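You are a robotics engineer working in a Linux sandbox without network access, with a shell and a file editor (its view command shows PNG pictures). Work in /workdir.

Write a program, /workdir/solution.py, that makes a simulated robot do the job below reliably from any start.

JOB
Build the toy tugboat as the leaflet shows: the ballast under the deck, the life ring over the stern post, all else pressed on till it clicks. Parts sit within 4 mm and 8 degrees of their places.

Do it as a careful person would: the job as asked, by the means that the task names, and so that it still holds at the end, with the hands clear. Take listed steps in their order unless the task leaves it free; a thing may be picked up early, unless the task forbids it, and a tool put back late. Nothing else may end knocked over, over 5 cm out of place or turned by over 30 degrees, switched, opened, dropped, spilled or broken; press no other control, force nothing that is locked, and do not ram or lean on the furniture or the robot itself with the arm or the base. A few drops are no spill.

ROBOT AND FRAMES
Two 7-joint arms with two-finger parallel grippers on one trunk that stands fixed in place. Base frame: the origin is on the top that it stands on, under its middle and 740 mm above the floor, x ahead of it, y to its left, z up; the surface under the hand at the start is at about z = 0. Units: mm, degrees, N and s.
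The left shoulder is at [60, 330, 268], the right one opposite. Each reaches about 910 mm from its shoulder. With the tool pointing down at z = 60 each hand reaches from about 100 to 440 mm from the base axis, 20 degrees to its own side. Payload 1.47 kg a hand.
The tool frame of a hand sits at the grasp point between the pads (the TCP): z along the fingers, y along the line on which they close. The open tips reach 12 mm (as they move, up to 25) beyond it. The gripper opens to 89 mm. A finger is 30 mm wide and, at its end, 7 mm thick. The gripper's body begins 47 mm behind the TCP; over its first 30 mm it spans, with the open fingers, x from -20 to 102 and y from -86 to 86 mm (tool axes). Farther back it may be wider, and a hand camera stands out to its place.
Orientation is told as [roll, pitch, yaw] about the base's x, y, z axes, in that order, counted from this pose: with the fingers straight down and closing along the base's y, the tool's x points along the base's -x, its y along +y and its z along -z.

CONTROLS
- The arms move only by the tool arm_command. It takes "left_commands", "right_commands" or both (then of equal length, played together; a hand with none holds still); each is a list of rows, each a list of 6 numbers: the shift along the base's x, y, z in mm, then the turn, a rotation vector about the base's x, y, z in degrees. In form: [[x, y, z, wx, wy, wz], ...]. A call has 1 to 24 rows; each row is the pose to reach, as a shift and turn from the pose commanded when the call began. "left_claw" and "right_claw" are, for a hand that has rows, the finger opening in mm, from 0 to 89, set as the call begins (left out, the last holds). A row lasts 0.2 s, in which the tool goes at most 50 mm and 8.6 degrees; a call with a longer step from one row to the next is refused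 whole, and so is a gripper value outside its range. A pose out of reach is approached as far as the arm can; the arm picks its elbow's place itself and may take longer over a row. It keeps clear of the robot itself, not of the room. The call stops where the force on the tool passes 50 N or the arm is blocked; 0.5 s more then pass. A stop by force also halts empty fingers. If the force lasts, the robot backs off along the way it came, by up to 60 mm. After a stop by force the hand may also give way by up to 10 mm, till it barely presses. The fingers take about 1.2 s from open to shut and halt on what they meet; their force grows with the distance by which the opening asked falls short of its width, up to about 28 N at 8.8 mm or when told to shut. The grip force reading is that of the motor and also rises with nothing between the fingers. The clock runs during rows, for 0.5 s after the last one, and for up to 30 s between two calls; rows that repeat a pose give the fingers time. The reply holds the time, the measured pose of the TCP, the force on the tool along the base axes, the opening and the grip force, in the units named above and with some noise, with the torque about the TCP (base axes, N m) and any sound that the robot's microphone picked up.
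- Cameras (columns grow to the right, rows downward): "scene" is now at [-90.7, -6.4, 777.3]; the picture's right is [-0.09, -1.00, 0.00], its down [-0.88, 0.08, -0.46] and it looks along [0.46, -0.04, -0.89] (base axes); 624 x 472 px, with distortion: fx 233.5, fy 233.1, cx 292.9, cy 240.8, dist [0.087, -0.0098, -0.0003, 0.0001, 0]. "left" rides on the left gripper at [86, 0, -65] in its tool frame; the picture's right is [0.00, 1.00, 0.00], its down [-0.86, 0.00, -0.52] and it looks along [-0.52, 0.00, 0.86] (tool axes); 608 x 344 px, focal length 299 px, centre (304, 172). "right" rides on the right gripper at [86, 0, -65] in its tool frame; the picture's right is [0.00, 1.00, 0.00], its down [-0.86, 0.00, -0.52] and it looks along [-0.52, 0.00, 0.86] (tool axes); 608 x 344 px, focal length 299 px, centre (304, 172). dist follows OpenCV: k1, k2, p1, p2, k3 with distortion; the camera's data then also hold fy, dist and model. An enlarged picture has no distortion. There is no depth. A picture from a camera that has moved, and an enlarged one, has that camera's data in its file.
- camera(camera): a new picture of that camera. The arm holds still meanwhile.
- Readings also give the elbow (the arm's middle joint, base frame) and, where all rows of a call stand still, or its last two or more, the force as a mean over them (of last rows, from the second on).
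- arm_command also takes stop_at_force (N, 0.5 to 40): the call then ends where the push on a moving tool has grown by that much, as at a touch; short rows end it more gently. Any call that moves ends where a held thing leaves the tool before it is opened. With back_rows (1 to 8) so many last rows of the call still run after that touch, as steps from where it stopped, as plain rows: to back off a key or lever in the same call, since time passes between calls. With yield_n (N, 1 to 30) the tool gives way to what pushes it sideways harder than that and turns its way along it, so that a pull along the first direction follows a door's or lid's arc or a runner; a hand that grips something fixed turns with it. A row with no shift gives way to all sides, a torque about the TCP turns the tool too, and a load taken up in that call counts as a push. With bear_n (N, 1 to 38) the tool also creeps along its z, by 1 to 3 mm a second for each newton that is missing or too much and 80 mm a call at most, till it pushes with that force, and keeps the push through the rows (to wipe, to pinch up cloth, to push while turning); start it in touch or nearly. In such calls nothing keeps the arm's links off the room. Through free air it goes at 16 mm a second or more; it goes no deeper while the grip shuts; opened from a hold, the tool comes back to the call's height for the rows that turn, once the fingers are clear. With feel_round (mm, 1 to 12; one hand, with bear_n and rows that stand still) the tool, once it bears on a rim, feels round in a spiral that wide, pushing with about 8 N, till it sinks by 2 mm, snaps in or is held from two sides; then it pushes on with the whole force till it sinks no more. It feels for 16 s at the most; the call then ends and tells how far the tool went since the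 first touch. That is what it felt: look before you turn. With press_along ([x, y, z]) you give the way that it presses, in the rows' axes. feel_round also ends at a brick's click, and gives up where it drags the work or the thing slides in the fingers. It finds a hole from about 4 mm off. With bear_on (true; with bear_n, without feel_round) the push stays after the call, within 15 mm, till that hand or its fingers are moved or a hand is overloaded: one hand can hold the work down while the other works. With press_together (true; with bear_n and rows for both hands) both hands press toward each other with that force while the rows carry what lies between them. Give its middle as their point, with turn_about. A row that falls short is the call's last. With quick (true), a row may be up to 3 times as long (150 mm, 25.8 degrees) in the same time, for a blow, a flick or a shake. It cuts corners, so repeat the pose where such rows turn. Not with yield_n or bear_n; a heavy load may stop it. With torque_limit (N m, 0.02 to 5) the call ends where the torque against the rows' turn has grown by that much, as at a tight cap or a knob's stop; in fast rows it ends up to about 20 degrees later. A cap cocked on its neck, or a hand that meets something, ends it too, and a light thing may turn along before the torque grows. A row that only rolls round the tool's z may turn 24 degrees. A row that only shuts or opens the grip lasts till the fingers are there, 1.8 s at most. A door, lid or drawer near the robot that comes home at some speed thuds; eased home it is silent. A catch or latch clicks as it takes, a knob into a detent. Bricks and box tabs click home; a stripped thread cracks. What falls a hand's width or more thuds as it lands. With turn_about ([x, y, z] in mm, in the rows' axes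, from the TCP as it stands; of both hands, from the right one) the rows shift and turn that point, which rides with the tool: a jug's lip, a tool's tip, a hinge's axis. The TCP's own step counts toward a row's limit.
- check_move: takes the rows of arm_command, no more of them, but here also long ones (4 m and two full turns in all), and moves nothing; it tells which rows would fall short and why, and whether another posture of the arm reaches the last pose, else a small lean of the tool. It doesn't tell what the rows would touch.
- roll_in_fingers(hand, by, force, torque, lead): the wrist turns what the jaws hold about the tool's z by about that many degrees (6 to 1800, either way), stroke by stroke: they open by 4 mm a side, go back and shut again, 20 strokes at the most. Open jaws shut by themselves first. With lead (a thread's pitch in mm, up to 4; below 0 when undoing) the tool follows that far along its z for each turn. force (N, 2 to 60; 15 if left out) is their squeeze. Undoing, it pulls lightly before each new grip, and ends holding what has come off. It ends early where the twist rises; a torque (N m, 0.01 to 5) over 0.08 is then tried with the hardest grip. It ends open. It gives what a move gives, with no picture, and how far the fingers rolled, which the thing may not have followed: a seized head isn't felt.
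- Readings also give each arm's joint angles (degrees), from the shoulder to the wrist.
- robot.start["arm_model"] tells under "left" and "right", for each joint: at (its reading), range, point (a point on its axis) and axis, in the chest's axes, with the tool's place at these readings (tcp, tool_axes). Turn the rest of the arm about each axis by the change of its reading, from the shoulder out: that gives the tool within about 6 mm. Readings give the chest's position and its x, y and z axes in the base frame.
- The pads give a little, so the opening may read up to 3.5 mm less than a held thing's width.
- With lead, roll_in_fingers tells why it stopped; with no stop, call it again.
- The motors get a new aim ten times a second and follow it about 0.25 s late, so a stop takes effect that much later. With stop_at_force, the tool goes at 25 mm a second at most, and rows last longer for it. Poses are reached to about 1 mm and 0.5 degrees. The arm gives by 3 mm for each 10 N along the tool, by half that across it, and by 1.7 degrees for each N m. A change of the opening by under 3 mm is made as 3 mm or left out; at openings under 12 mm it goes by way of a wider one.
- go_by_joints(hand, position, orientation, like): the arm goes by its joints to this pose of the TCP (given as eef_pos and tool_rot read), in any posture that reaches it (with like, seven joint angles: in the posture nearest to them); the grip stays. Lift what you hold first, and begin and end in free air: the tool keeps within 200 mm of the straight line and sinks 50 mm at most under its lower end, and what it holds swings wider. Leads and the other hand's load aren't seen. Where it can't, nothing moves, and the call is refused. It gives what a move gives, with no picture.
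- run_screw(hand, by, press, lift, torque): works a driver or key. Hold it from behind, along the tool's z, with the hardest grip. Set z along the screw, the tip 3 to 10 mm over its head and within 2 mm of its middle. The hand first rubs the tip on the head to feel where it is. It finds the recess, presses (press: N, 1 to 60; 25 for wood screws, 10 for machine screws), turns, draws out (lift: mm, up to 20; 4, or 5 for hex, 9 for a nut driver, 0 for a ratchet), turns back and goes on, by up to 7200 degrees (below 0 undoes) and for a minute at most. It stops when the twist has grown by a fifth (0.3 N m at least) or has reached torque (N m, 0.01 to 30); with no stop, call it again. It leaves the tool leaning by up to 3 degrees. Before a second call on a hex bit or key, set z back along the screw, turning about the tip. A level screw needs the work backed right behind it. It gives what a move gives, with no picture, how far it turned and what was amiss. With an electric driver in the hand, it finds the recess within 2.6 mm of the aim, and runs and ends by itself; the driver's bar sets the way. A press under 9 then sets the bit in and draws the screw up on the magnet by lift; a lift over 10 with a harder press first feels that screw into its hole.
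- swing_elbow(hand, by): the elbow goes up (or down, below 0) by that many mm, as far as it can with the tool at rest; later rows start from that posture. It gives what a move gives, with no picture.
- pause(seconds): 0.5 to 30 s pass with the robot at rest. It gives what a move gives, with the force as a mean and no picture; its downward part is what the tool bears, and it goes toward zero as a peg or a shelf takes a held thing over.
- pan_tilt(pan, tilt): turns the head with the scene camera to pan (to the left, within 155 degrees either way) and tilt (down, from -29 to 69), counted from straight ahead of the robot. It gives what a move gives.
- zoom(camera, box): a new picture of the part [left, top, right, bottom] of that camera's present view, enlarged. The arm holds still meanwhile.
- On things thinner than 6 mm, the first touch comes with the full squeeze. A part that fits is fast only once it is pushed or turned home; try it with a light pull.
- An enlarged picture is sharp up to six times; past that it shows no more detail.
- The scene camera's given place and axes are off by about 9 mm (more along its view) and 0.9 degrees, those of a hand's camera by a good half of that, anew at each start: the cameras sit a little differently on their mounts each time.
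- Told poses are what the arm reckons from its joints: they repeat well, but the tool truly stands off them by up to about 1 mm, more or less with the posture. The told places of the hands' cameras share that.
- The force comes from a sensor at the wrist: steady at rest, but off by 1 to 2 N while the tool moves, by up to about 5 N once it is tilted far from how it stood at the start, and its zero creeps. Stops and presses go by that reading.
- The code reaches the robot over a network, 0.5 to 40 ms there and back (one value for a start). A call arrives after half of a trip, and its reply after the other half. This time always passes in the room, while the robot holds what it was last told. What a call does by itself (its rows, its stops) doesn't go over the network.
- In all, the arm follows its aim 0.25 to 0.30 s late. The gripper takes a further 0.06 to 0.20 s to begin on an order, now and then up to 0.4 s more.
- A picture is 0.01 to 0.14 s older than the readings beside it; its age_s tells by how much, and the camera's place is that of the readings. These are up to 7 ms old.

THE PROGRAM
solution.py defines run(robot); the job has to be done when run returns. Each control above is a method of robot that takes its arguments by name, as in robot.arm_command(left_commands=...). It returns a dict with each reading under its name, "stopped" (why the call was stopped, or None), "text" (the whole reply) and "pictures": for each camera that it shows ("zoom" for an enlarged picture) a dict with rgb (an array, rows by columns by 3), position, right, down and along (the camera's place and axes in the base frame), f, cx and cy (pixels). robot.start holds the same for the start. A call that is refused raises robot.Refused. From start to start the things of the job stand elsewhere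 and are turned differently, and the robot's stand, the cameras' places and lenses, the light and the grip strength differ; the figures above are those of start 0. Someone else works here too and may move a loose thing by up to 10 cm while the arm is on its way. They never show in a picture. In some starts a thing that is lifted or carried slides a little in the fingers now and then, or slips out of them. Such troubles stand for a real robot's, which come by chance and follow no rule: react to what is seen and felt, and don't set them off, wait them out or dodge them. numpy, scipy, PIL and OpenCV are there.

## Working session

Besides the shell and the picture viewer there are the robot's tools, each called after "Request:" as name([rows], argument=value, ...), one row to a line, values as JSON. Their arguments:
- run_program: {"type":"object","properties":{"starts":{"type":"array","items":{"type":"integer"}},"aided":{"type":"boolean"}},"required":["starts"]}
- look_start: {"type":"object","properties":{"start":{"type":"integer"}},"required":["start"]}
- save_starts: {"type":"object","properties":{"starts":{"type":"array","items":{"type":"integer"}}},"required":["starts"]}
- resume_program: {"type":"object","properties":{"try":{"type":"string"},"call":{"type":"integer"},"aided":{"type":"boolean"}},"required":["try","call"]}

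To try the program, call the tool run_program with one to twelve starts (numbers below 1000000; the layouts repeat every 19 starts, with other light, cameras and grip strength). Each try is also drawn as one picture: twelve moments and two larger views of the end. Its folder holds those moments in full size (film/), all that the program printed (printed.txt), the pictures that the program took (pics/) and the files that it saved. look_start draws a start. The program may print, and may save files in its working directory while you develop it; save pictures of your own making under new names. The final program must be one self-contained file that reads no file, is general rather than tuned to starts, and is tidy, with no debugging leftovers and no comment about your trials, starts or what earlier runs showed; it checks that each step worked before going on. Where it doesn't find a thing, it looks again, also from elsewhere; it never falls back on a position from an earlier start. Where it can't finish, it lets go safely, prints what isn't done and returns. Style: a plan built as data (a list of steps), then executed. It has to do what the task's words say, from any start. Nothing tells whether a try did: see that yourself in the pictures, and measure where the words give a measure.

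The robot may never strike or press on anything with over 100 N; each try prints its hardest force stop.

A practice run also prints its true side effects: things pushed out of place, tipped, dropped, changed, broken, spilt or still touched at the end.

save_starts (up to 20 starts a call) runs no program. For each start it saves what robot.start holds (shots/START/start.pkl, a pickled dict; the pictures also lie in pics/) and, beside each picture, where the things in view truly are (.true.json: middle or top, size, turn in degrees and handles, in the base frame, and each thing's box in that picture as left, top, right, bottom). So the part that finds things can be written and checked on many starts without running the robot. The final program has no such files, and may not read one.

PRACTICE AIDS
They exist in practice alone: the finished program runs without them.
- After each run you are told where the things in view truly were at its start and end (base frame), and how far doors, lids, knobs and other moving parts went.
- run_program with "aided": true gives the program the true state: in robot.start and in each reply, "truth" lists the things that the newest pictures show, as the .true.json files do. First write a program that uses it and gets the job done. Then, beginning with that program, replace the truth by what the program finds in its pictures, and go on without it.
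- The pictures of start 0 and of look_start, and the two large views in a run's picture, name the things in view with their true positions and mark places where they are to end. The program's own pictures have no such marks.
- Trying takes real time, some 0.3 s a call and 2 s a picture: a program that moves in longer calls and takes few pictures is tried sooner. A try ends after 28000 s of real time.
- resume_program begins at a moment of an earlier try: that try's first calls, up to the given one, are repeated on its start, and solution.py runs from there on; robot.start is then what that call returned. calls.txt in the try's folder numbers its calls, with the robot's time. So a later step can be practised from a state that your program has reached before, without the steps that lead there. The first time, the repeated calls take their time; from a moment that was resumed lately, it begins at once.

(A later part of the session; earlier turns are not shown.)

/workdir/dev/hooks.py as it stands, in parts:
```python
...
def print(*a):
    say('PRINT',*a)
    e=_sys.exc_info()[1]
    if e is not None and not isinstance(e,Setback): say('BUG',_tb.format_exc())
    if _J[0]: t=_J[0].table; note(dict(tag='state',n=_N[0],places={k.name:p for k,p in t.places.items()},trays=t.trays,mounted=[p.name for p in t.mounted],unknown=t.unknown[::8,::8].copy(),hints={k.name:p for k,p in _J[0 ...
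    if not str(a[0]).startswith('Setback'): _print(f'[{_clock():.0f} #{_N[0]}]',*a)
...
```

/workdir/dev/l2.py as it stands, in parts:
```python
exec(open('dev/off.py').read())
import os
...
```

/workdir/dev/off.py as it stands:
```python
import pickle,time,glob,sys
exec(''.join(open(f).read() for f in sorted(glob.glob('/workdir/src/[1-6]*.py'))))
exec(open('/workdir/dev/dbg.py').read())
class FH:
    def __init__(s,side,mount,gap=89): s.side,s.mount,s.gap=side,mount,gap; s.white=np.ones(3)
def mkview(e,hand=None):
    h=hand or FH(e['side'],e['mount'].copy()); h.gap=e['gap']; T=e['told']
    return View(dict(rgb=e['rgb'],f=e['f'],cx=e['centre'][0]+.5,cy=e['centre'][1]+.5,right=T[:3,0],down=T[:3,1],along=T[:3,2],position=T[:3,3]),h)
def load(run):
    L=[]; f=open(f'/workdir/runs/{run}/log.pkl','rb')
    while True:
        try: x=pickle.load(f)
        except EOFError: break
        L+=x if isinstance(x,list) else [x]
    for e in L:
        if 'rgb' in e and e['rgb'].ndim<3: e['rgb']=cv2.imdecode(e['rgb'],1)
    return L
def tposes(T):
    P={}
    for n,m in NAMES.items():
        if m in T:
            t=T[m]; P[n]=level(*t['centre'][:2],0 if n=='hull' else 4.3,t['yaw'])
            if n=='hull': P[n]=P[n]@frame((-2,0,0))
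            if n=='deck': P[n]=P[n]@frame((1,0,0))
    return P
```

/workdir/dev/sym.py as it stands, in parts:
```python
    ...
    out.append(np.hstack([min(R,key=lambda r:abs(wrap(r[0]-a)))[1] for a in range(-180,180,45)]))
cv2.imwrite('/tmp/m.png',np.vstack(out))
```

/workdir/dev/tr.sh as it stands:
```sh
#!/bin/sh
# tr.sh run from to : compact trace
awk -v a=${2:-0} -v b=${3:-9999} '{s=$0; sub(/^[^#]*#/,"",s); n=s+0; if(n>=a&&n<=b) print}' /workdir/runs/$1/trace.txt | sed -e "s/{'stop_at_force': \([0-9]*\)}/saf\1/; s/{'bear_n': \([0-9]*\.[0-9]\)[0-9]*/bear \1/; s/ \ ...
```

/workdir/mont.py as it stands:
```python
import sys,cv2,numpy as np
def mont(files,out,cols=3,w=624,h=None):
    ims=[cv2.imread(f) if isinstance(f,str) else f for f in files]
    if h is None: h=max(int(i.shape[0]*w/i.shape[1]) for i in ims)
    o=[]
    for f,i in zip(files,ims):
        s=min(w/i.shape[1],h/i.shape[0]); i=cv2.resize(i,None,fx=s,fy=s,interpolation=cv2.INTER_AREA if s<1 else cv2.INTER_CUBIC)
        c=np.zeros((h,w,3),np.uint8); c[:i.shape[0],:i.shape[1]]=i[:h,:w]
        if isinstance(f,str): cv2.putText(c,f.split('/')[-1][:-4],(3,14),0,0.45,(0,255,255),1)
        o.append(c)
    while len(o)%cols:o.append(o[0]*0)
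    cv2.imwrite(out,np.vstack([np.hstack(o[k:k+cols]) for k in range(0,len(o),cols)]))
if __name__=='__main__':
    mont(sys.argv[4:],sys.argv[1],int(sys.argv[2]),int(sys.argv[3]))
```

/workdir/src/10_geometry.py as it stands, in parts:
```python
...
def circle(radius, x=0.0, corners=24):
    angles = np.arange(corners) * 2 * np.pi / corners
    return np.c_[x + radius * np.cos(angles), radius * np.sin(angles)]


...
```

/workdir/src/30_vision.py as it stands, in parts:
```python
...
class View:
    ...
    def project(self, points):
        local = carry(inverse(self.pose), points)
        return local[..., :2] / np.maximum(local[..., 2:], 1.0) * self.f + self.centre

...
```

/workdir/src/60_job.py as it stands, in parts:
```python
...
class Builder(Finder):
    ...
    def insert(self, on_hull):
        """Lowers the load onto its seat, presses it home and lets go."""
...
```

Request:
run_program(starts=[76,77,78,79,80,81,84,91,92,93], aided=true)

```text
start 76: the program ran to its end; ended at 563 s after 453 calls; force stops 0; side effects: none; picture: runs/020_start76/film.png
truly, at the start (base frame, mm): tugboat hull middle [209.0, -58.0, 33.0], turned -85.0 degrees; ballast block middle [194.0, 264.0, 13.0], turned -83.0 degrees; life ring middle [203.0, 188.0, 9.0], turned -83.0 degrees; tugboat deck middle [281.0, 210.0, 15.0], turned -83.0 degrees; tugboat cabin middle [281.0, -298.0, 20.0], turned -92.0 degrees; wheelhouse middle [278.0, -372.0, 19.0], turned -92.0 degrees; wheelhouse roof middle [275.0, -444.0, 13.0], turned -92.0 degrees; roof lamp middle [194.0, -439.0, 15.0], turned -92.0 degrees; tugboat funnel middle [199.0, -295.0, 29.0], turned -92.0 degrees; funnel top middle [196.0, -367.0, 11.0], turned -92.0 degrees; toy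 sailor middle [211.0, 128.0, 22.0], turned -83.0 degrees; tugboat leaflet middle [482.0, -40.0, 133.0], turned -98.0 degrees; deck tray middle [244.0, 205.0, 6.0], turned -83.0 degrees
truly, at the end (base frame, mm): tugboat hull middle [209.0, -58.0, 33.0], turned -85.0 degrees; ballast block middle [209.0, -57.0, 25.0], turned -85.0 degrees; life ring middle [203.0, 188.0, 9.0], turned -83.0 degrees; tugboat deck middle [254.0, 110.0, 20.0], turned -90.0 degrees; tugboat cabin middle [281.0, -298.0, 20.0], turned -92.0 degrees; wheelhouse middle [278.0, -372.0, 19.0], turned -92.0 degrees; wheelhouse roof middle [275.0, -444.0, 13.0], turned -92.0 degrees; roof lamp middle [194.0, -439.0, 15.0], turned -92.0 degrees; tugboat funnel middle [199.0, -295.0, 29.0], turned -92.0 degrees; funnel top middle [196.0, -367.0, 11.0], turned -92.0 degrees; toy sailor middle [211.0, 128.0, 22.0], turned -83.0 degrees; yellow t-shirt middle [309.0, 449.0, 42.0], its own corners (two of the hem, then the upper outer ends) [[309.0, 523.0, 5.0], [323.0, 450.0, 5.0], [216.0, 396.0, 5.0], [394.0, 499.0, 5.0]], the middle of its top edge [300.0, 370.0, 11.0], 19% lying open
[563 #453] Gave up at the step 'mount'. Not on the boat: deck, funnel, cabin, sailor, life ring, funnel top, wheelhouse, roof, lamp.

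start 77: the program ran to its end; ended at 590 s after 462 calls; force stops 0; side effects: none; picture: runs/020_start77/film.png
truly, at the start (base frame, mm): tugboat hull middle [384.0, 196.0, 33.0], turned -94.0 degrees; ballast block middle [626.0, 474.0, 13.0], turned -135.0 degrees; life ring middle [572.0, 420.0, 9.0], turned -135.0 degrees; tugboat deck middle [637.0, 372.0, 15.0], turned -135.0 degrees; tugboat cabin middle [283.0, 4.0, 20.0], turned -137.0 degrees; wheelhouse middle [229.0, -46.0, 19.0], turned -137.0 degrees; wheelhouse roof middle [176.0, -95.0, 13.0], turned -137.0 degrees; roof lamp middle [121.0, -34.0, 15.0], turned -137.0 degrees; tugboat funnel middle [227.0, 64.0, 29.0], turned -137.0 degrees; funnel top middle [174.0, 15.0, 11.0], turned -137.0 degrees; toy sailor middle [529.0, 377.0, 22.0], turned -135.0 degrees; tugboat leaflet middle [593.0, 62.0, 133.0], turned -134.0 degrees; cabin tray middle [203.0, -16.0, 6.0], turned -137.0 degrees; deck tray middle [610.0, 398.0, 6.0], turned -135.0 degrees
truly, at the end (base frame, mm): tugboat hull middle [385.0, 196.0, 33.0], turned -94.0 degrees; ballast block middle [386.0, 198.0, 25.0], turned 86.0 degrees; life ring middle [573.0, 421.0, 9.0], turned -133.0 degrees; tugboat deck middle [461.0, 233.0, 11.0], turned -84.0 degrees; tugboat cabin middle [283.0, 4.0, 20.0], turned -137.0 degrees; wheelhouse middle [229.0, -46.0, 19.0], turned -137.0 degrees; wheelhouse roof middle [176.0, -95.0, 13.0], turned -137.0 degrees; roof lamp middle [121.0, -34.0, 15.0], turned -137.0 degrees; tugboat funnel middle [227.0, 64.0, 29.0], turned -137.0 degrees; funnel top middle [174.0, 15.0, 11.0], turned -137.0 degrees; toy sailor middle [529.0, 377.0, 22.0], turned -135.0 degrees
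[590 #462] Gave up at the step 'mount'. Not on the boat: deck, funnel, cabin, sailor, life ring, funnel top, wheelhouse, roof, lamp.

start 78: the program ran to its end; ended at 657 s after 452 calls; force stops 0; side effects: none; picture: runs/020_start78/film.png
truly, at the start (base frame, mm): tugboat hull middle [194.0, -60.0, 33.0], turned 8.0 degrees; ballast block middle [205.0, 312.0, 13.0], turned -92.0 degrees; life ring middle [203.0, 235.0, 9.0], turned -92.0 degrees; tugboat deck middle [283.0, 245.0, 15.0], turned -92.0 degrees; tugboat cabin middle [283.0, -198.0, 20.0], turned -97.0 degrees; wheelhouse middle [274.0, -271.0, 19.0], turned -97.0 degrees; wheelhouse roof middle [266.0, -343.0, 13.0], turned -97.0 degrees; roof lamp middle [185.0, -331.0, 15.0], turned -97.0 degrees; tugboat funnel middle [201.0, -188.0, 29.0], turned -97.0 degrees; funnel top middle [193.0, -259.0, 11.0], turned -97.0 degrees; toy sailor middle [201.0, 175.0, 22.0], turned -92.0 degrees; tugboat leaflet middle [496.0, 70.0, 133.0], turned -92.0 degrees; cabin tray middle [235.0, -264.0, 6.0], turned -97.0 degrees; deck tray middle [245.0, 246.0, 6.0], turned -92.0 degrees
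truly, at the end (base frame, mm): 
[657 #452] Gave up at the step 'mount'. Not on the boat: funnel top, wheelhouse, roof, lamp.

start 79: the program ran to its end; ended at 680 s after 505 calls; force stops 0; side effects: none; picture: runs/020_start79/film.png
truly, at the start (base frame, mm): tugboat hull middle [229.0, -81.0, 33.0], turned 96.0 degrees; ballast block middle [211.0, 270.0, 13.0], turned -91.0 degrees; life ring middle [209.0, 193.0, 9.0], turned -91.0 degrees; tugboat deck middle [289.0, 204.0, 15.0], turned -91.0 degrees; tugboat cabin middle [294.0, -306.0, 20.0], turned -93.0 degrees; wheelhouse middle [289.0, -380.0, 19.0], turned -93.0 degrees; wheelhouse roof middle [285.0, -452.0, 13.0], turned -93.0 degrees; roof lamp middle [203.0, -445.0, 15.0], turned -93.0 degrees; tugboat funnel middle [212.0, -301.0, 29.0], turned -93.0 degrees; funnel top middle [208.0, -373.0, 11.0], turned -93.0 degrees; toy sailor middle [208.0, 133.0, 22.0], turned -91.0 degrees; tugboat leaflet middle [494.0, -55.0, 133.0], turned -90.0 degrees; deck tray middle [251.0, 204.0, 6.0], turned -91.0 degrees; cabin tray middle [249.0, -375.0, 6.0], turned -93.0 degrees
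truly, at the end (base frame, mm): tugboat hull middle [269.0, -79.0, 33.0], turned 77.0 degrees; life ring middle [255.0, -143.0, 50.0], turned -139.0 degrees; tugboat deck middle [268.0, -82.0, 47.0], turned 77.0 degrees; tugboat cabin middle [271.0, -70.0, 61.0], turned -103.0 degrees; wheelhouse middle [271.0, -70.0, 86.0], turned 77.0 degrees; wheelhouse roof middle [271.0, -70.0, 104.0], turned 77.0 degrees; roof lamp middle [271.0, -70.0, 117.0], turned 3.0 degrees; tugboat funnel middle [261.0, -112.0, 70.0], turned -61.0 degrees; funnel top middle [261.0, -112.0, 94.0], turned -31.0 degrees; toy sailor middle [281.0, -25.0, 63.0], turned 77.0 degrees; yellow t-shirt middle [309.0, 450.0, 42.0], its own corners (two of the hem, then the upper outer ends) [[309.0, 523.0, 5.0], [323.0, 450.0, 5.0], [215.0, 396.0, 5.0], [394.0, 499.0, 5.0]], the middle of its top edge [300.0, 370.0, 11.0], 19% lying open; small washing basket middle [310.0, 450.0, 43.0], turned -180.0 degrees
[680 #505] The tugboat is built.

start 80: the program ran to its end; ended at 254 s after 211 calls; force stops 0; side effects: none; picture: runs/020_start80/film.png
truly, at the start (base frame, mm): tugboat hull middle [196.0, -100.0, 33.0], turned -83.0 degrees; ballast block middle [194.0, 268.0, 13.0], turned -84.0 degrees; life ring middle [202.0, 192.0, 9.0], turned -84.0 degrees; tugboat deck middle [280.0, 212.0, 15.0], turned -84.0 degrees; tugboat cabin middle [268.0, -277.0, 20.0], turned -84.0 degrees; wheelhouse middle [275.0, -350.0, 19.0], turned -84.0 degrees; wheelhouse roof middle [282.0, -422.0, 13.0], turned -84.0 degrees; roof lamp middle [201.0, -428.0, 15.0], turned -84.0 degrees; tugboat funnel middle [186.0, -285.0, 29.0], turned -84.0 degrees; funnel top middle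 [193.0, -356.0, 11.0], turned -84.0 degrees; toy sailor middle [208.0, 132.0, 22.0], turned -84.0 degrees; tugboat leaflet middle [484.0, -76.0, 133.0], turned -93.0 degrees; deck tray middle [243.0, 208.0, 6.0], turned -84.0 degrees
truly, at the end (base frame, mm): tugboat hull middle [196.0, -100.0, 33.0], turned -83.0 degrees; ballast block middle [180.0, 183.0, 19.0], turned -84.0 degrees; life ring middle [208.0, 191.0, 9.0], turned -77.0 degrees; tugboat deck middle [280.0, 212.0, 15.0], turned -84.0 degrees; tugboat cabin middle [268.0, -277.0, 20.0], turned -84.0 degrees; wheelhouse middle [275.0, -350.0, 19.0], turned -84.0 degrees; wheelhouse roof middle [282.0, -422.0, 13.0], turned -84.0 degrees; roof lamp middle [201.0, -428.0, 15.0], turned -84.0 degrees; tugboat funnel middle [186.0, -285.0, 29.0], turned -84.0 degrees; funnel top middle [193.0, -356.0, 11.0], turned -84.0 degrees; toy sailor middle [208.0, 132.0, 22.0], turned -84.0 degrees; yellow t-shirt middle [309.0, 450.0, 42.0], its own corners (two of the hem, then the upper outer ends) [[309.0, 523.0, 5.0], [323.0, 450.0, 5.0], [215.0, 396.0, 5.0], [394.0, 499.0, 5.0]], the middle of its top edge [300.0, 370.0, 11.0], 19% lying open
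[254 #211] Gave up at the step 'mount'. Not on the boat: ballast, deck, funnel, cabin, sailor, life ring, funnel top, wheelhouse, roof, lamp.

start 81: the program ran to its end; ended at 231 s after 156 calls; force stops 0; side effects: none; picture: runs/020_start81/film.png
truly, at the start (base frame, mm): tugboat hull middle [305.0, 139.0, 33.0], turned 116.0 degrees; ballast block middle [601.0, 454.0, 13.0], turned -131.0 degrees; life ring middle [551.0, 396.0, 9.0], turned -131.0 degrees; tugboat deck middle [620.0, 353.0, 15.0], turned -131.0 degrees; tugboat cabin middle [263.0, -6.0, 20.0], turned -135.0 degrees; wheelhouse middle [211.0, -58.0, 19.0], turned -135.0 degrees; wheelhouse roof middle [160.0, -109.0, 13.0], turned -135.0 degrees; roof lamp middle [103.0, -50.0, 15.0], turned -135.0 degrees; tugboat funnel middle [205.0, 52.0, 29.0], turned -135.0 degrees; funnel top middle [154.0, 1.0, 11.0], turned -135.0 degrees; toy sailor middle [511.0, 351.0, 22.0], turned -131.0 degrees; tugboat leaflet middle [608.0, 79.0, 133.0], turned -131.0 degrees; deck tray middle [590.0, 377.0, 6.0], turned -131.0 degrees; cabin tray middle [184.0, -28.0, 6.0], turned -135.0 degrees
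truly, at the end (base frame, mm): tugboat hull middle [305.0, 139.0, 33.0], turned 116.0 degrees; ballast block middle [461.0, 299.0, 15.0], turned -79.0 degrees; life ring middle [551.0, 396.0, 9.0], turned -131.0 degrees; tugboat deck middle [620.0, 353.0, 15.0], turned -131.0 degrees; tugboat cabin middle [263.0, -6.0, 20.0], turned -135.0 degrees; wheelhouse middle [211.0, -58.0, 19.0], turned -135.0 degrees; wheelhouse roof middle [160.0, -109.0, 13.0], turned -135.0 degrees; roof lamp middle [103.0, -50.0, 15.0], turned -135.0 degrees; tugboat funnel middle [205.0, 52.0, 29.0], turned -135.0 degrees; funnel top middle [154.0, 1.0, 11.0], turned -135.0 degrees; toy sailor middle [511.0, 351.0, 22.0], turned -131.0 degrees
solution.py:1480: UserWarning: Gimbal lock detected. Setting third angle to zero since it is not possible to uniquely determine all angles.
  for option in transfers(hand.arm, grasps, costs[hand], goals, relief)]
[231 #156] Gave up at the step 'mount'. Not on the boat: ballast, deck, funnel, cabin, sailor, life ring, funnel top, wheelhouse, roof, lamp.

start 84: the program ran to its end; ended at 593 s after 472 calls; force stops 0; side effects: none; picture: runs/020_start84/film.png
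truly, at the start (base frame, mm): tugboat hull middle [258.0, -112.0, 33.0], turned 1.0 degrees; ballast block middle [258.0, 285.0, 13.0], turned -87.0 degrees; life ring middle [262.0, 208.0, 9.0], turned -87.0 degrees; tugboat deck middle [341.0, 225.0, 15.0], turned -87.0 degrees; tugboat cabin middle [339.0, -269.0, 20.0], turned -89.0 degrees; wheelhouse middle [341.0, -343.0, 19.0], turned -89.0 degrees; wheelhouse roof middle [342.0, -415.0, 13.0], turned -89.0 degrees; roof lamp middle [260.0, -415.0, 15.0], turned -89.0 degrees; tugboat funnel middle [257.0, -271.0, 29.0], turned -89.0 degrees; funnel top middle [259.0, -343.0, 11.0], turned -89.0 degrees; toy sailor middle [266.0, 148.0, 22.0], turned -87.0 degrees; tugboat leaflet middle [509.0, -152.0, 133.0], turned -91.0 degrees; cabin tray middle [301.0, -342.0, 6.0], turned -89.0 degrees; deck tray middle [304.0, 222.0, 6.0], turned -87.0 degrees
truly, at the end (base frame, mm): tugboat hull middle [257.0, -111.0, 33.0], turned 1.0 degrees; life ring middle [262.0, 208.0, 9.0], turned -87.0 degrees; tugboat deck middle [254.0, -111.0, 47.0], turned 1.0 degrees; tugboat cabin middle [339.0, -269.0, 20.0], turned -89.0 degrees; wheelhouse middle [341.0, -343.0, 19.0], turned -89.0 degrees; wheelhouse roof middle [342.0, -415.0, 13.0], turned -89.0 degrees; roof lamp middle [260.0, -415.0, 15.0], turned -89.0 degrees; tugboat funnel middle [289.0, -201.0, 12.0], turned 142.0 degrees; funnel top middle [259.0, -343.0, 11.0], turned -89.0 degrees; toy sailor middle [266.0, 148.0, 22.0], turned -87.0 degrees; yellow t-shirt middle [359.0, 499.0, 42.0], its own corners (two of the hem, then the upper outer ends) [[359.0, 573.0, 5.0], [373.0, 500.0, 5.0], [266.0, 446.0, 5.0], [444.0, 549.0, 5.0]], the middle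 of its top edge [350.0, 420.0, 11.0], 19% lying open; small washing basket middle [360.0, 500.0, 43.0], turned 180.0 degrees
[593 #472] Gave up at the step 'mount'. Not on the boat: funnel, cabin, sailor, life ring, funnel top, wheelhouse, roof, lamp.

start 91: the program ran to its end; ended at 235 s after 214 calls; force stops 0; side effects: none; picture: runs/020_start91/film.png
truly, at the start (base frame, mm): tugboat hull middle [245.0, 212.0, 33.0], turned -145.0 degrees; ballast block middle [244.0, 502.0, 13.0], turned -85.0 degrees; life ring middle [251.0, 426.0, 9.0], turned -85.0 degrees; tugboat deck middle [329.0, 445.0, 15.0], turned -85.0 degrees; tugboat cabin middle [335.0, -70.0, 20.0], turned -91.0 degrees; wheelhouse middle [333.0, -144.0, 19.0], turned -91.0 degrees; wheelhouse roof middle [331.0, -216.0, 13.0], turned -91.0 degrees; roof lamp middle [249.0, -212.0, 15.0], turned -91.0 degrees; tugboat funnel middle [253.0, -68.0, 29.0], turned -91.0 degrees; funnel top middle [251.0, -140.0, 11.0], turned -91.0 degrees; toy sailor middle [256.0, 366.0, 22.0], turned -85.0 degrees; tugboat leaflet middle [536.0, 214.0, 133.0], turned -93.0 degrees; yellow t-shirt middle [359.0, 700.0, 42.0], its own corners (two of the hem, then the upper outer ends) [[358.0, 773.0, 5.0], [373.0, 700.0, 5.0], [265.0, 646.0, 5.0], [444.0, 749.0, 5.0]], the middle of its top edge [350.0, 620.0, 11.0], 19% lying open; cabin tray middle [293.0, -141.0, 6.0], turned -91.0 degrees; small washing basket middle [360.0, 700.0, 43.0], turned -180.0 degrees; deck tray middle [292.0, 441.0, 6.0], turned -85.0 degrees
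truly, at the end (base frame, mm): tugboat hull middle [245.0, 212.0, 33.0], turned -145.0 degrees; ballast block middle [241.0, 290.0, 15.0], turned -136.0 degrees; life ring middle [251.0, 426.0, 9.0], turned -85.0 degrees; tugboat deck middle [329.0, 445.0, 15.0], turned -85.0 degrees; tugboat cabin middle [335.0, -70.0, 20.0], turned -91.0 degrees; wheelhouse middle [333.0, -144.0, 19.0], turned -91.0 degrees; wheelhouse roof middle [331.0, -216.0, 13.0], turned -91.0 degrees; roof lamp middle [249.0, -212.0, 15.0], turned -91.0 degrees; tugboat funnel middle [253.0, -68.0, 29.0], turned -91.0 degrees; funnel top middle [251.0, -140.0, 11.0], turned -91.0 degrees; toy sailor middle [256.0, 366.0, 22.0], turned -85.0 degrees; small washing basket middle [360.0, 700.0, 43.0], turned -180.0 degrees
[235 #214] Gave up at the step 'mount'. Not on the boat: ballast, deck, funnel, cabin, sailor, life ring, funnel top, wheelhouse, roof, lamp.

start 92: the program ran to its end; ended at 242 s after 187 calls; force stops 0; side effects: none; picture: runs/020_start92/film.png
truly, at the start (base frame, mm): tugboat hull middle [192.0, 73.0, 33.0], turned -108.0 degrees; ballast block middle [214.0, 417.0, 13.0], turned -100.0 degrees; life ring middle [200.0, 342.0, 9.0], turned -100.0 degrees; tugboat deck middle [281.0, 340.0, 15.0], turned -100.0 degrees; tugboat cabin middle [293.0, -109.0, 20.0], turned -93.0 degrees; wheelhouse middle [289.0, -183.0, 19.0], turned -93.0 degrees; wheelhouse roof middle [286.0, -255.0, 13.0], turned -93.0 degrees; roof lamp middle [204.0, -249.0, 15.0], turned -93.0 degrees; tugboat funnel middle [211.0, -105.0, 29.0], turned -93.0 degrees; funnel top middle [207.0, -177.0, 11.0], turned -93.0 degrees; toy sailor middle [190.0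, 283.0, 22.0], turned -100.0 degrees; tugboat leaflet middle [505.0, 90.0, 133.0], turned -90.0 degrees; deck tray middle [244.0, 346.0, 6.0], turned -100.0 degrees; cabin tray middle [249.0, -179.0, 6.0], turned -93.0 degrees
truly, at the end (base frame, mm): tugboat hull middle [191.0, 75.0, 33.0], turned -109.0 degrees; tugboat deck middle [192.0, 78.0, 47.0], turned -109.0 degrees; tugboat cabin middle [293.0, -109.0, 20.0], turned -93.0 degrees; wheelhouse middle [289.0, -183.0, 19.0], turned -93.0 degrees; wheelhouse roof middle [286.0, -255.0, 13.0], turned -93.0 degrees; roof lamp middle [204.0, -249.0, 15.0], turned -93.0 degrees; tugboat funnel middle [200.0, -80.0, 19.0], turned 27.0 degrees; funnel top middle [207.0, -177.0, 11.0], turned -93.0 degrees; yellow t-shirt middle [309.0, 650.0, 42.0], its own corners (two of the hem, then the upper outer ends) [[308.0, 723.0, 5.0], [323.0, 650.0, 5.0], [215.0, 596.0, 5.0], [394.0, 699.0, 5.0]], the middle of its top edge [300.0, 570.0, 11.0], 19% lying open; small washing basket middle [310.0, 650.0, 43.0], turned -180.0 degrees
[242 #187] Gave up at the step 'mount'. Not on the boat: funnel, cabin, sailor, life ring, funnel top, wheelhouse, roof, lamp.

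start 93: the program ran to its end; ended at 647 s after 508 calls; force stops 0; side effects: none; picture: runs/020_start93/film.png
truly, at the start (base frame, mm): tugboat hull middle [202.0, 153.0, 33.0], turned -152.0 degrees; ballast block middle [202.0, 477.0, 13.0], turned -93.0 degrees; life ring middle [198.0, 400.0, 9.0], turned -93.0 degrees; tugboat deck middle [278.0, 409.0, 15.0], turned -93.0 degrees; tugboat cabin middle [265.0, -107.0, 20.0], turned -93.0 degrees; wheelhouse middle [261.0, -181.0, 19.0], turned -93.0 degrees; wheelhouse roof middle [258.0, -253.0, 13.0], turned -93.0 degrees; roof lamp middle [176.0, -247.0, 15.0], turned -93.0 degrees; tugboat funnel middle [183.0, -103.0, 29.0], turned -93.0 degrees; funnel top middle [180.0, -175.0, 11.0], turned -93.0 degrees; toy sailor middle [195.0, 340.0, 22.0], turned -93.0 degrees; tugboat leaflet middle [495.0, 146.0, 133.0], turned -91.0 degrees; deck tray middle [240.0, 410.0, 6.0], turned -93.0 degrees; yellow t-shirt middle [309.0, 649.0, 42.0], its own corners (two of the hem, then the upper outer ends) [[309.0, 723.0, 5.0], [323.0, 650.0, 5.0], [216.0, 596.0, 5.0], [394.0, 699.0, 5.0]], the middle of its top edge [300.0, 570.0, 11.0], 19% lying open; small washing basket middle [310.0, 650.0, 43.0], turned 180.0 degrees; cabin tray middle [222.0, -177.0, 6.0], turned -93.0 degrees
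truly, at the end (base frame, mm): tugboat hull middle [200.0, 156.0, 33.0], turned -152.0 degrees; life ring middle [198.0, 400.0, 9.0], turned -93.0 degrees; tugboat deck middle [203.0, 157.0, 47.0], turned -152.0 degrees; tugboat cabin middle [265.0, -107.0, 20.0], turned -93.0 degrees; wheelhouse middle [261.0, -181.0, 19.0], turned -93.0 degrees; wheelhouse roof middle [258.0, -253.0, 13.0], turned -93.0 degrees; roof lamp middle [176.0, -247.0, 15.0], turned -93.0 degrees; tugboat funnel middle [162.0, -12.0, 12.0], turned -98.0 degrees; funnel top middle [180.0, -175.0, 11.0], turned -93.0 degrees; toy sailor middle [195.0, 340.0, 22.0], turned -93.0 degrees; yellow t-shirt middle [309.0, 649.0, 42.0], its own corners (two of the hem, then the upper outer ends) [[309.0, 723.0, 5.0], [323.0, 650.0, 5.0], [216.0, 596.0, 5.0], [394.0, 699.0, 5.0]], the middle of its top edge [300.0, 570.0, 11.0], 19% lying open; small washing basket middle [310.0, 650.0, 43.0], turned 180.0 degrees
[647 #508] Gave up at the step 'mount'. Not on the boat: funnel, cabin, sailor, life ring, funnel top, wheelhouse, roof, lamp.
```

```bash
cd /workdir; python3 dev/sum.py 020 | sed -E 's/(<#[0-9]+ ([^>]*)>)(<#[0-9]+ \2>)+/\1+/g' | cut -c1-900; grep -h "INJECT\|peak MB\|FAULTS" runs/020_*/trace.txt | cut -c1-120
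```

```text
020_start76 563.0s ball:eUeUeeUL<#86 hull isn't where it was.> L<#130 deck slipped out of fingers.>eeUe<#170 deck is nowhere to be seen.>Ue<#198 deck is nowhere to be seen.>Ue<#226 deck is nowhere to be seen.>Ue<#254 deck is nowhere to be seen.>Ue<#282 deck is nowhere to be seen.>Ue<#310 deck is nowhere to be seen.>Ue<#338 deck is nowhere to be seen.>Ue<#366 deck is nowhere to be seen.>Ue<#394 deck is nowhere to be seen.>Ue<#422 deck is nowhere to be seen.>Ue<#450 deck is nowhere to be seen.>U<#453 Gave up at step 'mount'. Not on boat: deck, funnel, cabin, s>
020_start77 589.7s ball:UUeUeeeL<#90 ballast slipped out of fingers.>L L<#140 deck slipped out of fingers.>U<#177 deck is nowhere to be seen.>Ue<#205 deck is nowhere to be seen.>Ue<#233 deck is nowhere to be seen.>eUe<#262 deck is nowhere to be seen.>Ue<#290 deck is nowhere to be seen.>Ue<#318 deck is nowhere to be seen.>Ue<#346 deck is nowhere to be seen.>Ue<#374 deck is nowhere to be seen.>Ue<#402 deck is nowhere to be seen.>Ue<#430 deck is nowhere to be seen.>eUe<#459 deck is nowhere to be seen.>U<#462 Gave up at step 'mount'. Not on boat: deck, funnel, cabin, s>
020_start78 656.7s ball:eUUeUeeeL deck:L<#116 hull isn't where it was.>bb! funn:Rb! cabi:R*<#202 cabin slipped out of fingers.>L~b! sail:gL(-2)~b! life:L UR<#327 funnel top slipped out of fingers.>e<#338 no hand can take funnel top where it lies.>ee<#349 no hand can take funnel top where it lies.>ee<#360 no hand can take funnel top where it lies.>ee<#371 no hand can take funnel top where it lies.>ee<#382 no hand can take funnel top where it lies.>ee<#393 no hand can take funnel top where it lies.>ee<#404 no hand can take funnel top where it lies.>ee<#415 no hand can take funnel top where it lies.>ee<#426 no hand can take funnel top where it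 lies.>ee<#437 no hand can take funnel top where it lies.>ee<#448 no hand can take funnel top where it lies.>eU<#452 Gave up at step 'mount'. Not on boat: funnel top, wheelhouse>
020_start79 679.8s ball:eUeUeeULD<#87 ballast slipped out of fingers.>L<#109 hull isn't where it was.> deck:Lbb! funn:URbbb! cabi:Rbbb! sail:gggULe*<#261 sailor slipped out of fingers.>gURb! life:R*<#323 life ring slipped out of fingers.>R(11) ftop:Rb! whee:R(-6)~bbb! roof:Rbb! lamp:R*<#462 lamp slipped out of fingers.>ULbb! 
020_start80 254.3s  eUeUeL<#86 ballast slipped out of fingers.>L<#96 ballast isn't where it was.>L<#107 ballast isn't where it was.>L<#118 ballast isn't where it was.>L<#129 ballast isn't where it was.>L<#140 ballast isn't where it was.>L<#151 ballast isn't where it was.>L<#162 ballast isn't where it was.>L<#173 ballast isn't where it was.>L<#184 ballast isn't where it was.>L<#195 ballast isn't where it was.>L<#206 ballast isn't where it was.>eU<#211 Gave up at step 'mount'. Not on boat: ballast, deck, funnel,>
020_start81 230.8s  eUUeeUeL<#88 ballast slipped out of fingers.>L<#102 fingers didn't get round ballast.>L<#108 ballast needs another grasp.><#108 no hand can take ballast where it lies.>L<#119 ballast needs another grasp.><#119 no hand can take ballast where it lies.>L<#130 ballast needs another grasp.><#130 no hand can take ballast where it lies.>L<#141 ballast needs another grasp.><#141 no hand can take ballast where it lies.>L<#152 ballast needs another grasp.><#152 no hand can take ballast where it lies.><#156 Gave up at step 'mount'. Not on boat: ballast, deck, funnel,>
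020_start84 593.1s ball:UUeUeeUL deck:Lbb! eUR<#148 funnel slipped out of fingers.>eeUe<#189 funnel is nowhere to be seen.>Ue<#217 funnel is nowhere to be seen.>Ue<#245 funnel is nowhere to be seen.>Ue<#273 funnel is nowhere to be seen.>Ue<#301 funnel is nowhere to be seen.>Ue<#329 funnel is nowhere to be seen.>Ue<#357 funnel is nowhere to be seen.>Ue<#385 funnel is nowhere to be seen.>Ue<#413 funnel is nowhere to be seen.>Ue<#441 funnel is nowhere to be seen.>Ue<#469 funnel is nowhere to be seen.>U<#472 Gave up at step 'mount'. Not on boat: funnel, cabin, sailor,>
020_start91 234.8s  eUeUeeUeL<#90 ballast slipped out of fingers.>L<#100 ballast isn't where it was.>L<#111 ballast isn't where it was.>L<#122 ballast isn't where it was.>L<#133 ballast isn't where it was.>L<#144 ballast isn't where it was.>L<#155 ballast isn't where it was.>L<#166 ballast isn't where it was.>L<#177 ballast isn't where it was.>L<#188 ballast isn't where it was.>L<#199 ballast isn't where it was.>L<#210 ballast isn't where it was.>U<#214 Gave up at step 'mount'. Not on boat: ballast, deck, funnel,>
020_start92 242.1s ball:eUUeUeeL deck:Lbb! L<#148 funnel slipped out of fingers.><#152 no hand can take funnel where it lies.>+eU<#187 Gave up at step 'mount'. Not on boat: funnel, cabin, sailor,>
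020_start93 647.4s ball:UUeUeUeL<#89 ballast slipped out of fingers.><#93 no hand can take ballast where it lies.>L deck:L~bbbTbbb! L*<#186 funnel slipped out of fingers.>Ue<#224 funnel is nowhere to be seen.>Ue<#252 funnel is nowhere to be seen.>Ue<#280 funnel is nowhere to be seen.>Ue<#308 funnel is nowhere to be seen.>Ue<#336 funnel is nowhere to be seen.>Ue<#364 funnel is nowhere to be seen.>eUe<#393 funnel is nowhere to be seen.>Ue<#421 funnel is nowhere to be seen.>Ue<#449 funnel is nowhere to be seen.>Ue<#477 funnel is nowhere to be seen.>Ue<#505 funnel is nowhere to be seen.>U<#508 Gave up at step 'mount'. Not on boat: funnel, cabin, sailor,>
[   0.0 #0] FAULTS drop ['roof', 'life ring', 'deck'] shift ['ballast']
[ 111.9 #81] INJECT shift 71
[ 172.0 #126] INJECT drop deck [254. 109.  84. -89.   0.]
[ 563.0 #453] peak MB 336
[   0.0 #0] FAULTS drop ['ballast', 'sailor', 'deck'] shift ['funnel top']
[ 128.8 #86] INJECT drop ballast [594. 436.  85.  53.   0.]
[ 200.7 #136] INJECT drop deck [ 451.  242.   84. -102.    0.]
[ 589.7 #462] peak MB 328
[   0.0 #0] FAULTS drop ['funnel top', 'cabin', 'wheelhouse'] shift ['deck']
[ 159.8 #110] INJECT shift 54
[ 279.0 #198] INJECT drop cabin [ 275. -181.  112.   75.    0.]
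[ 451.4 #323] INJECT drop funnel top [166. -90. 114.  22.   0.]
[ 656.7 #452] peak MB 245
[   0.0 #0] FAULTS drop ['sailor', 'life ring', 'lamp'] shift ['ballast']
[ 118.4 #81] INJECT shift 51
[ 347.4 #257] INJECT drop sailor [222. 104. 112. -60.   0.]
[ 423.3 #319] INJECT drop life ring [228.  64. 112.  -1.   0.]
[ 609.0 #458] INJECT drop lamp [ 241. -239.  131.   67.    0.]
[ 679.8 #505] peak MB 234
[   0.0 #0] FAULTS drop ['ballast', 'wheelhouse', 'funnel'] shift ['roof']
[ 112.9 #82] INJECT drop ballast [195. 191.  84.  85.   0.]
[ 254.3 #211] peak MB 233
[   0.0 #0] FAULTS drop ['ballast', 'cabin', 'deck'] shift ['roof']
[ 121.7 #84] INJECT drop ballast [464. 306.  84.  88.   1.]
[ 230.8 #156] peak MB 231
[   0.0 #0] FAULTS drop ['roof', 'life ring', 'funnel'] shift ['sailor']
[ 206.2 #144] INJECT drop funnel [ 248. -228.   84.   10.    0.]
[ 593.1 #472] peak MB 332
[   0.0 #0] FAULTS drop ['ballast', 'sailor', 'lamp'] shift ['life ring']
[ 117.2 #86] INJECT drop ballast [246. 296.  84.  53.   0.]
[ 234.8 #214] peak MB 231
[   0.0 #0] FAULTS drop ['cabin', 'funnel top', 'funnel'] shift ['lamp']
[ 199.9 #144] INJECT drop funnel [209. -34.  84.   2.   0.]
[ 242.1 #187] peak MB 231
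[   0.0 #0] FAULTS drop ['ballast', 'wheelhouse', 'funnel'] shift ['cabin']
[ 125.1 #85] INJECT drop ballast [206. 186.  83.  30.   0.]
[ 248.9 #182] INJECT drop funnel [199. -13.  83.   0.   0.]
[ 647.4 #508] peak MB 335
```

```bash
cd /workdir && ls runs/020_start76/film runs/020_start76/pics | head -30; python3 - <<'E'
import glob,sys
sys.path.insert(0,'/workdir')
from mont import mont
import cv2
ims=[]
for s in (76,77,78,80,81,84,91,92,93):
    f=cv2.imread(f'/workdir/runs/020_start{s}/film.png'); print(f.shape); break
E
```

```text
runs/020_start76/film:
00_0s.png
01_26s.png
02_54s.png
03_88s.png
04_115s.png
05_149s.png
06_186s.png
07_233s.png
08_293s.png
09_385s.png
10_476s.png
11_563s.png

runs/020_start76/pics:
000_left.json
000_left.png
000_right.json
000_right.png
000_scene.json
000_scene.png
016_left.json
016_left.png
019_left.json
019_left.png
024_left.json
024_left.png
027_left.json
027_left.png
034_right.json
(1000, 1280, 3)
```

```bash
cd /workdir && cat > dev/d1.py <<'E'
exec(open('dev/off.py').read())
from mont import mont
cases=[(76,126,(254,110,20)),(77,136,(461,233,11)),(78,323,None),(80,82,(180,183,19)),(81,84,(461,299,15)),(84,144,(289,-201,12)),(91,86,(241,290,15)),(92,144,(200,-80,19)),(93,182,(162,-12,12))]
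ims=[]
for s,n,p in cases:
    L=load(f'020_start{s}')
    e=[e for e in L if e['tag']=='sight' and e['n']>n][0]
    v=mkview(e); im=np.ascontiguousarray(v.rgb[:,:,::-1])
    if p: cv2.circle(im,tuple(v.project(np.array(p,float)).astype(int).tolist()),45,(0,255,255),1)
    cv2.putText(im,str(s),(5,20),0,0.7,(0,255,255),2); ims.append(im)
mont(ims,'/tmp/m.png',3,608)
E
PYTHONPATH=. python3 dev/d1.py; dev/tr.sh 020_start78 320 340;  dev/tr.sh 020_start81 84 110; dev/tr.sh 020_start92 144 156
```

```text
[448.1 #320] held funnel top [193.83 -257.87 0] [1, 0.91] gap 24.8
[451.4 #323] INJECT drop funnel top [166 -90 114 22 0.]
[458.4 #327] PRINT Setback: the funnel top slipped out of the fingers.
[460.2 #329] at right [259 66 262 -0 -15 0.] [36 -66 21 158 25 72 -24.]
[465.8 #333] at right [263 66 262 91 -15 -0.] [61 -42 -7 148 11 77 -103.]
[473.7 #337] elbow right [6 -74 47 145 33 90 54.] [64 -43 12 148 -7 77 98.] 0.4 1.7
[473.7 #337] at right [263 67 262 -91 -15 -0.] [64 -43 12 148 -7 77 98.]
[473.7 #338] notice funnel top[218 -108 0 0 0.]
[473.7 #338] PRINT Setback: no hand can take the funnel top where it lies.
[477.2 #340] at right [270 55 262 0 -15 -0.] [82 -62 -20 157 -23 69 21.]
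[121.7 #84] INJECT drop ballast [464 306 84 88 1.]
[127.6 #88] PRINT Setback: the ballast slipped out of the fingers.
[129.3 #90] at left [402 -3 262 -0 -15 -0.] [-1 -26 4 141 3 50 -2.]
[131.2 #92] notice ballast[461 301 0 105 0.]
[131.2 #94] == ballast left [402 -4 35 19 0 0.] w 14 top 262.0
[135.3 #96] at left [401 -4 95 19 -0 0.] [-4 -0 9 142 -0 39 19.]
[135.3 #98] locate ballast [467.72 301.28 18.5 106.16 180] 0.67 ([461, 299, 15], -79, 11)
[143.2 #100] left saf3 stop [461.1 299.2 42.5] F [0.1 -0.2 0.4] gap 22.4
[144.6 #102] not held ballast [457.5 297.09 106.21] [0.32, 0.57] gap 22.4
[144.6 #102] PRINT Setback: the fingers didn't get round the ballast.
[144.6 #104] == ballast left [402 -4 35 -159 -0 0.] w 14 top 103.0
[151.3 #106] at left [401 -4 95 -159 -0 -0.] [-1 -0 5 142 -0 39 -159.]
[151.3 #108] locate ballast [460.12 300.7 18.5 96.36 180] 0.79 ([461, 299, 15], -79, 11)
[151.3 #108] not held ballast [464.49 299.98 57.98] [0.49, 0.47] gap 22.4
[151.3 #108] PRINT Setback: the ballast needs another grasp.
[151.3 #108] PRINT Setback: no hand can take the ballast where it lies.
[199.9 #144] INJECT drop funnel [209 -34 84 2 0.]
[206.3 #148] PRINT Setback: the funnel slipped out of the fingers.
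[208.5 #150] at left [391 -68 262 -0 -15 -0.] [64 -28 3 142 2 51 -2.]
[210.7 #152] notice funnel[206 -55 16 -105 90.]
[210.7 #152] PRINT Setback: no hand can take the funnel where it lies.
[212.8 #154] at left [409 -69 262 0 -15 -0.] [65 -24 4 139 2 50 -2.]
[212.8 #155] notice funnel[206 -56 16 -105 90.]
[212.8 #155] PRINT Setback: no hand can take the funnel where it lies.Traceback (most recent call last):
  File "/workdir/dev/d1.py", line 1, in <module>
    exec(open('dev/off.py').read())
    ~~~~^^^^^^^^^^^^^^^^^^^^^^^^^^^
  File "<string>", line 2, in <module>
  File "<string>", line 8, in <module>
ModuleNotFoundError: No module named 'cv2'
```

View /tmp/m.png

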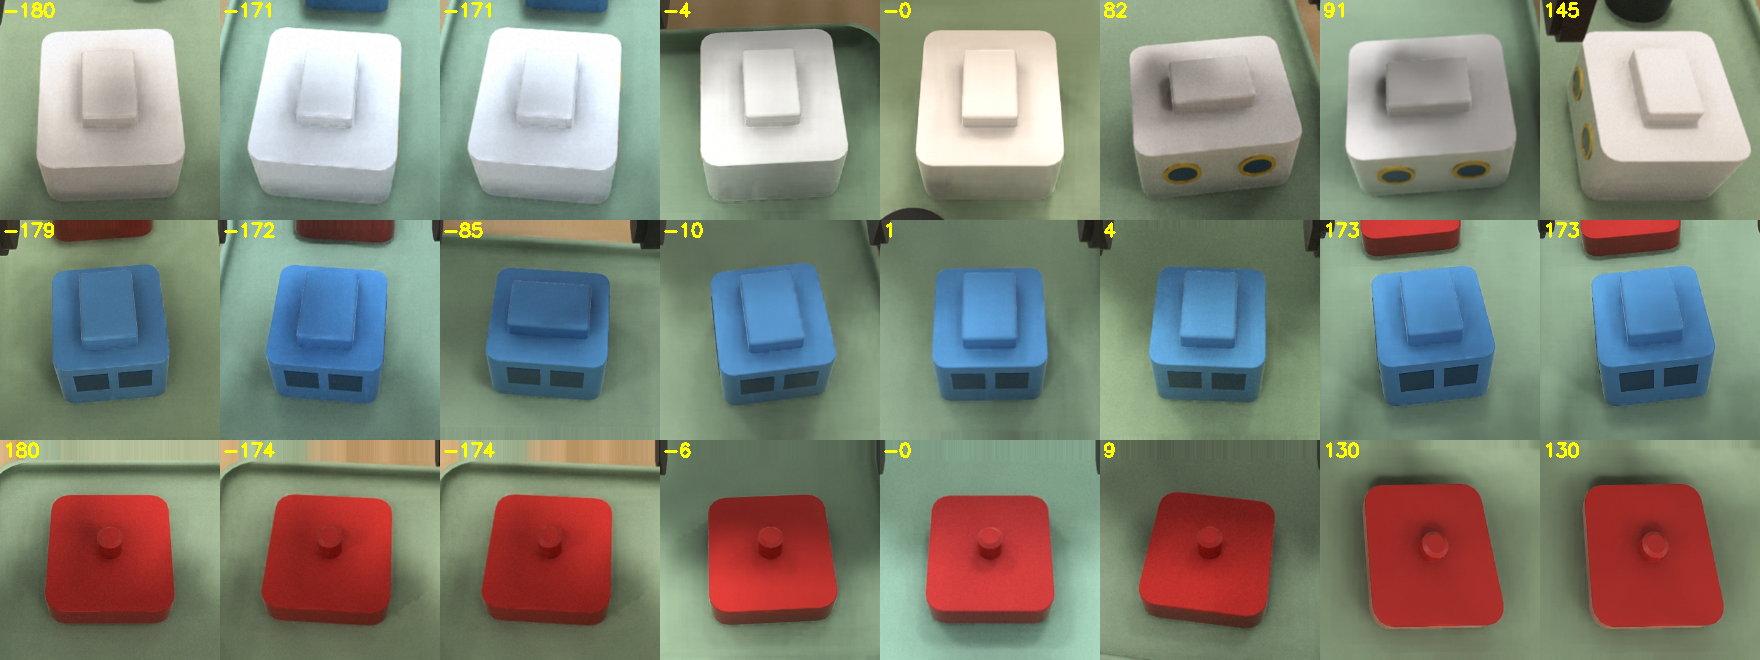

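```bash
cd /workdir && sed -i '1a sys.path.insert(0,"/workdir")' dev/d1.py && python3 dev/d1.py
```

```text
(no output)
```

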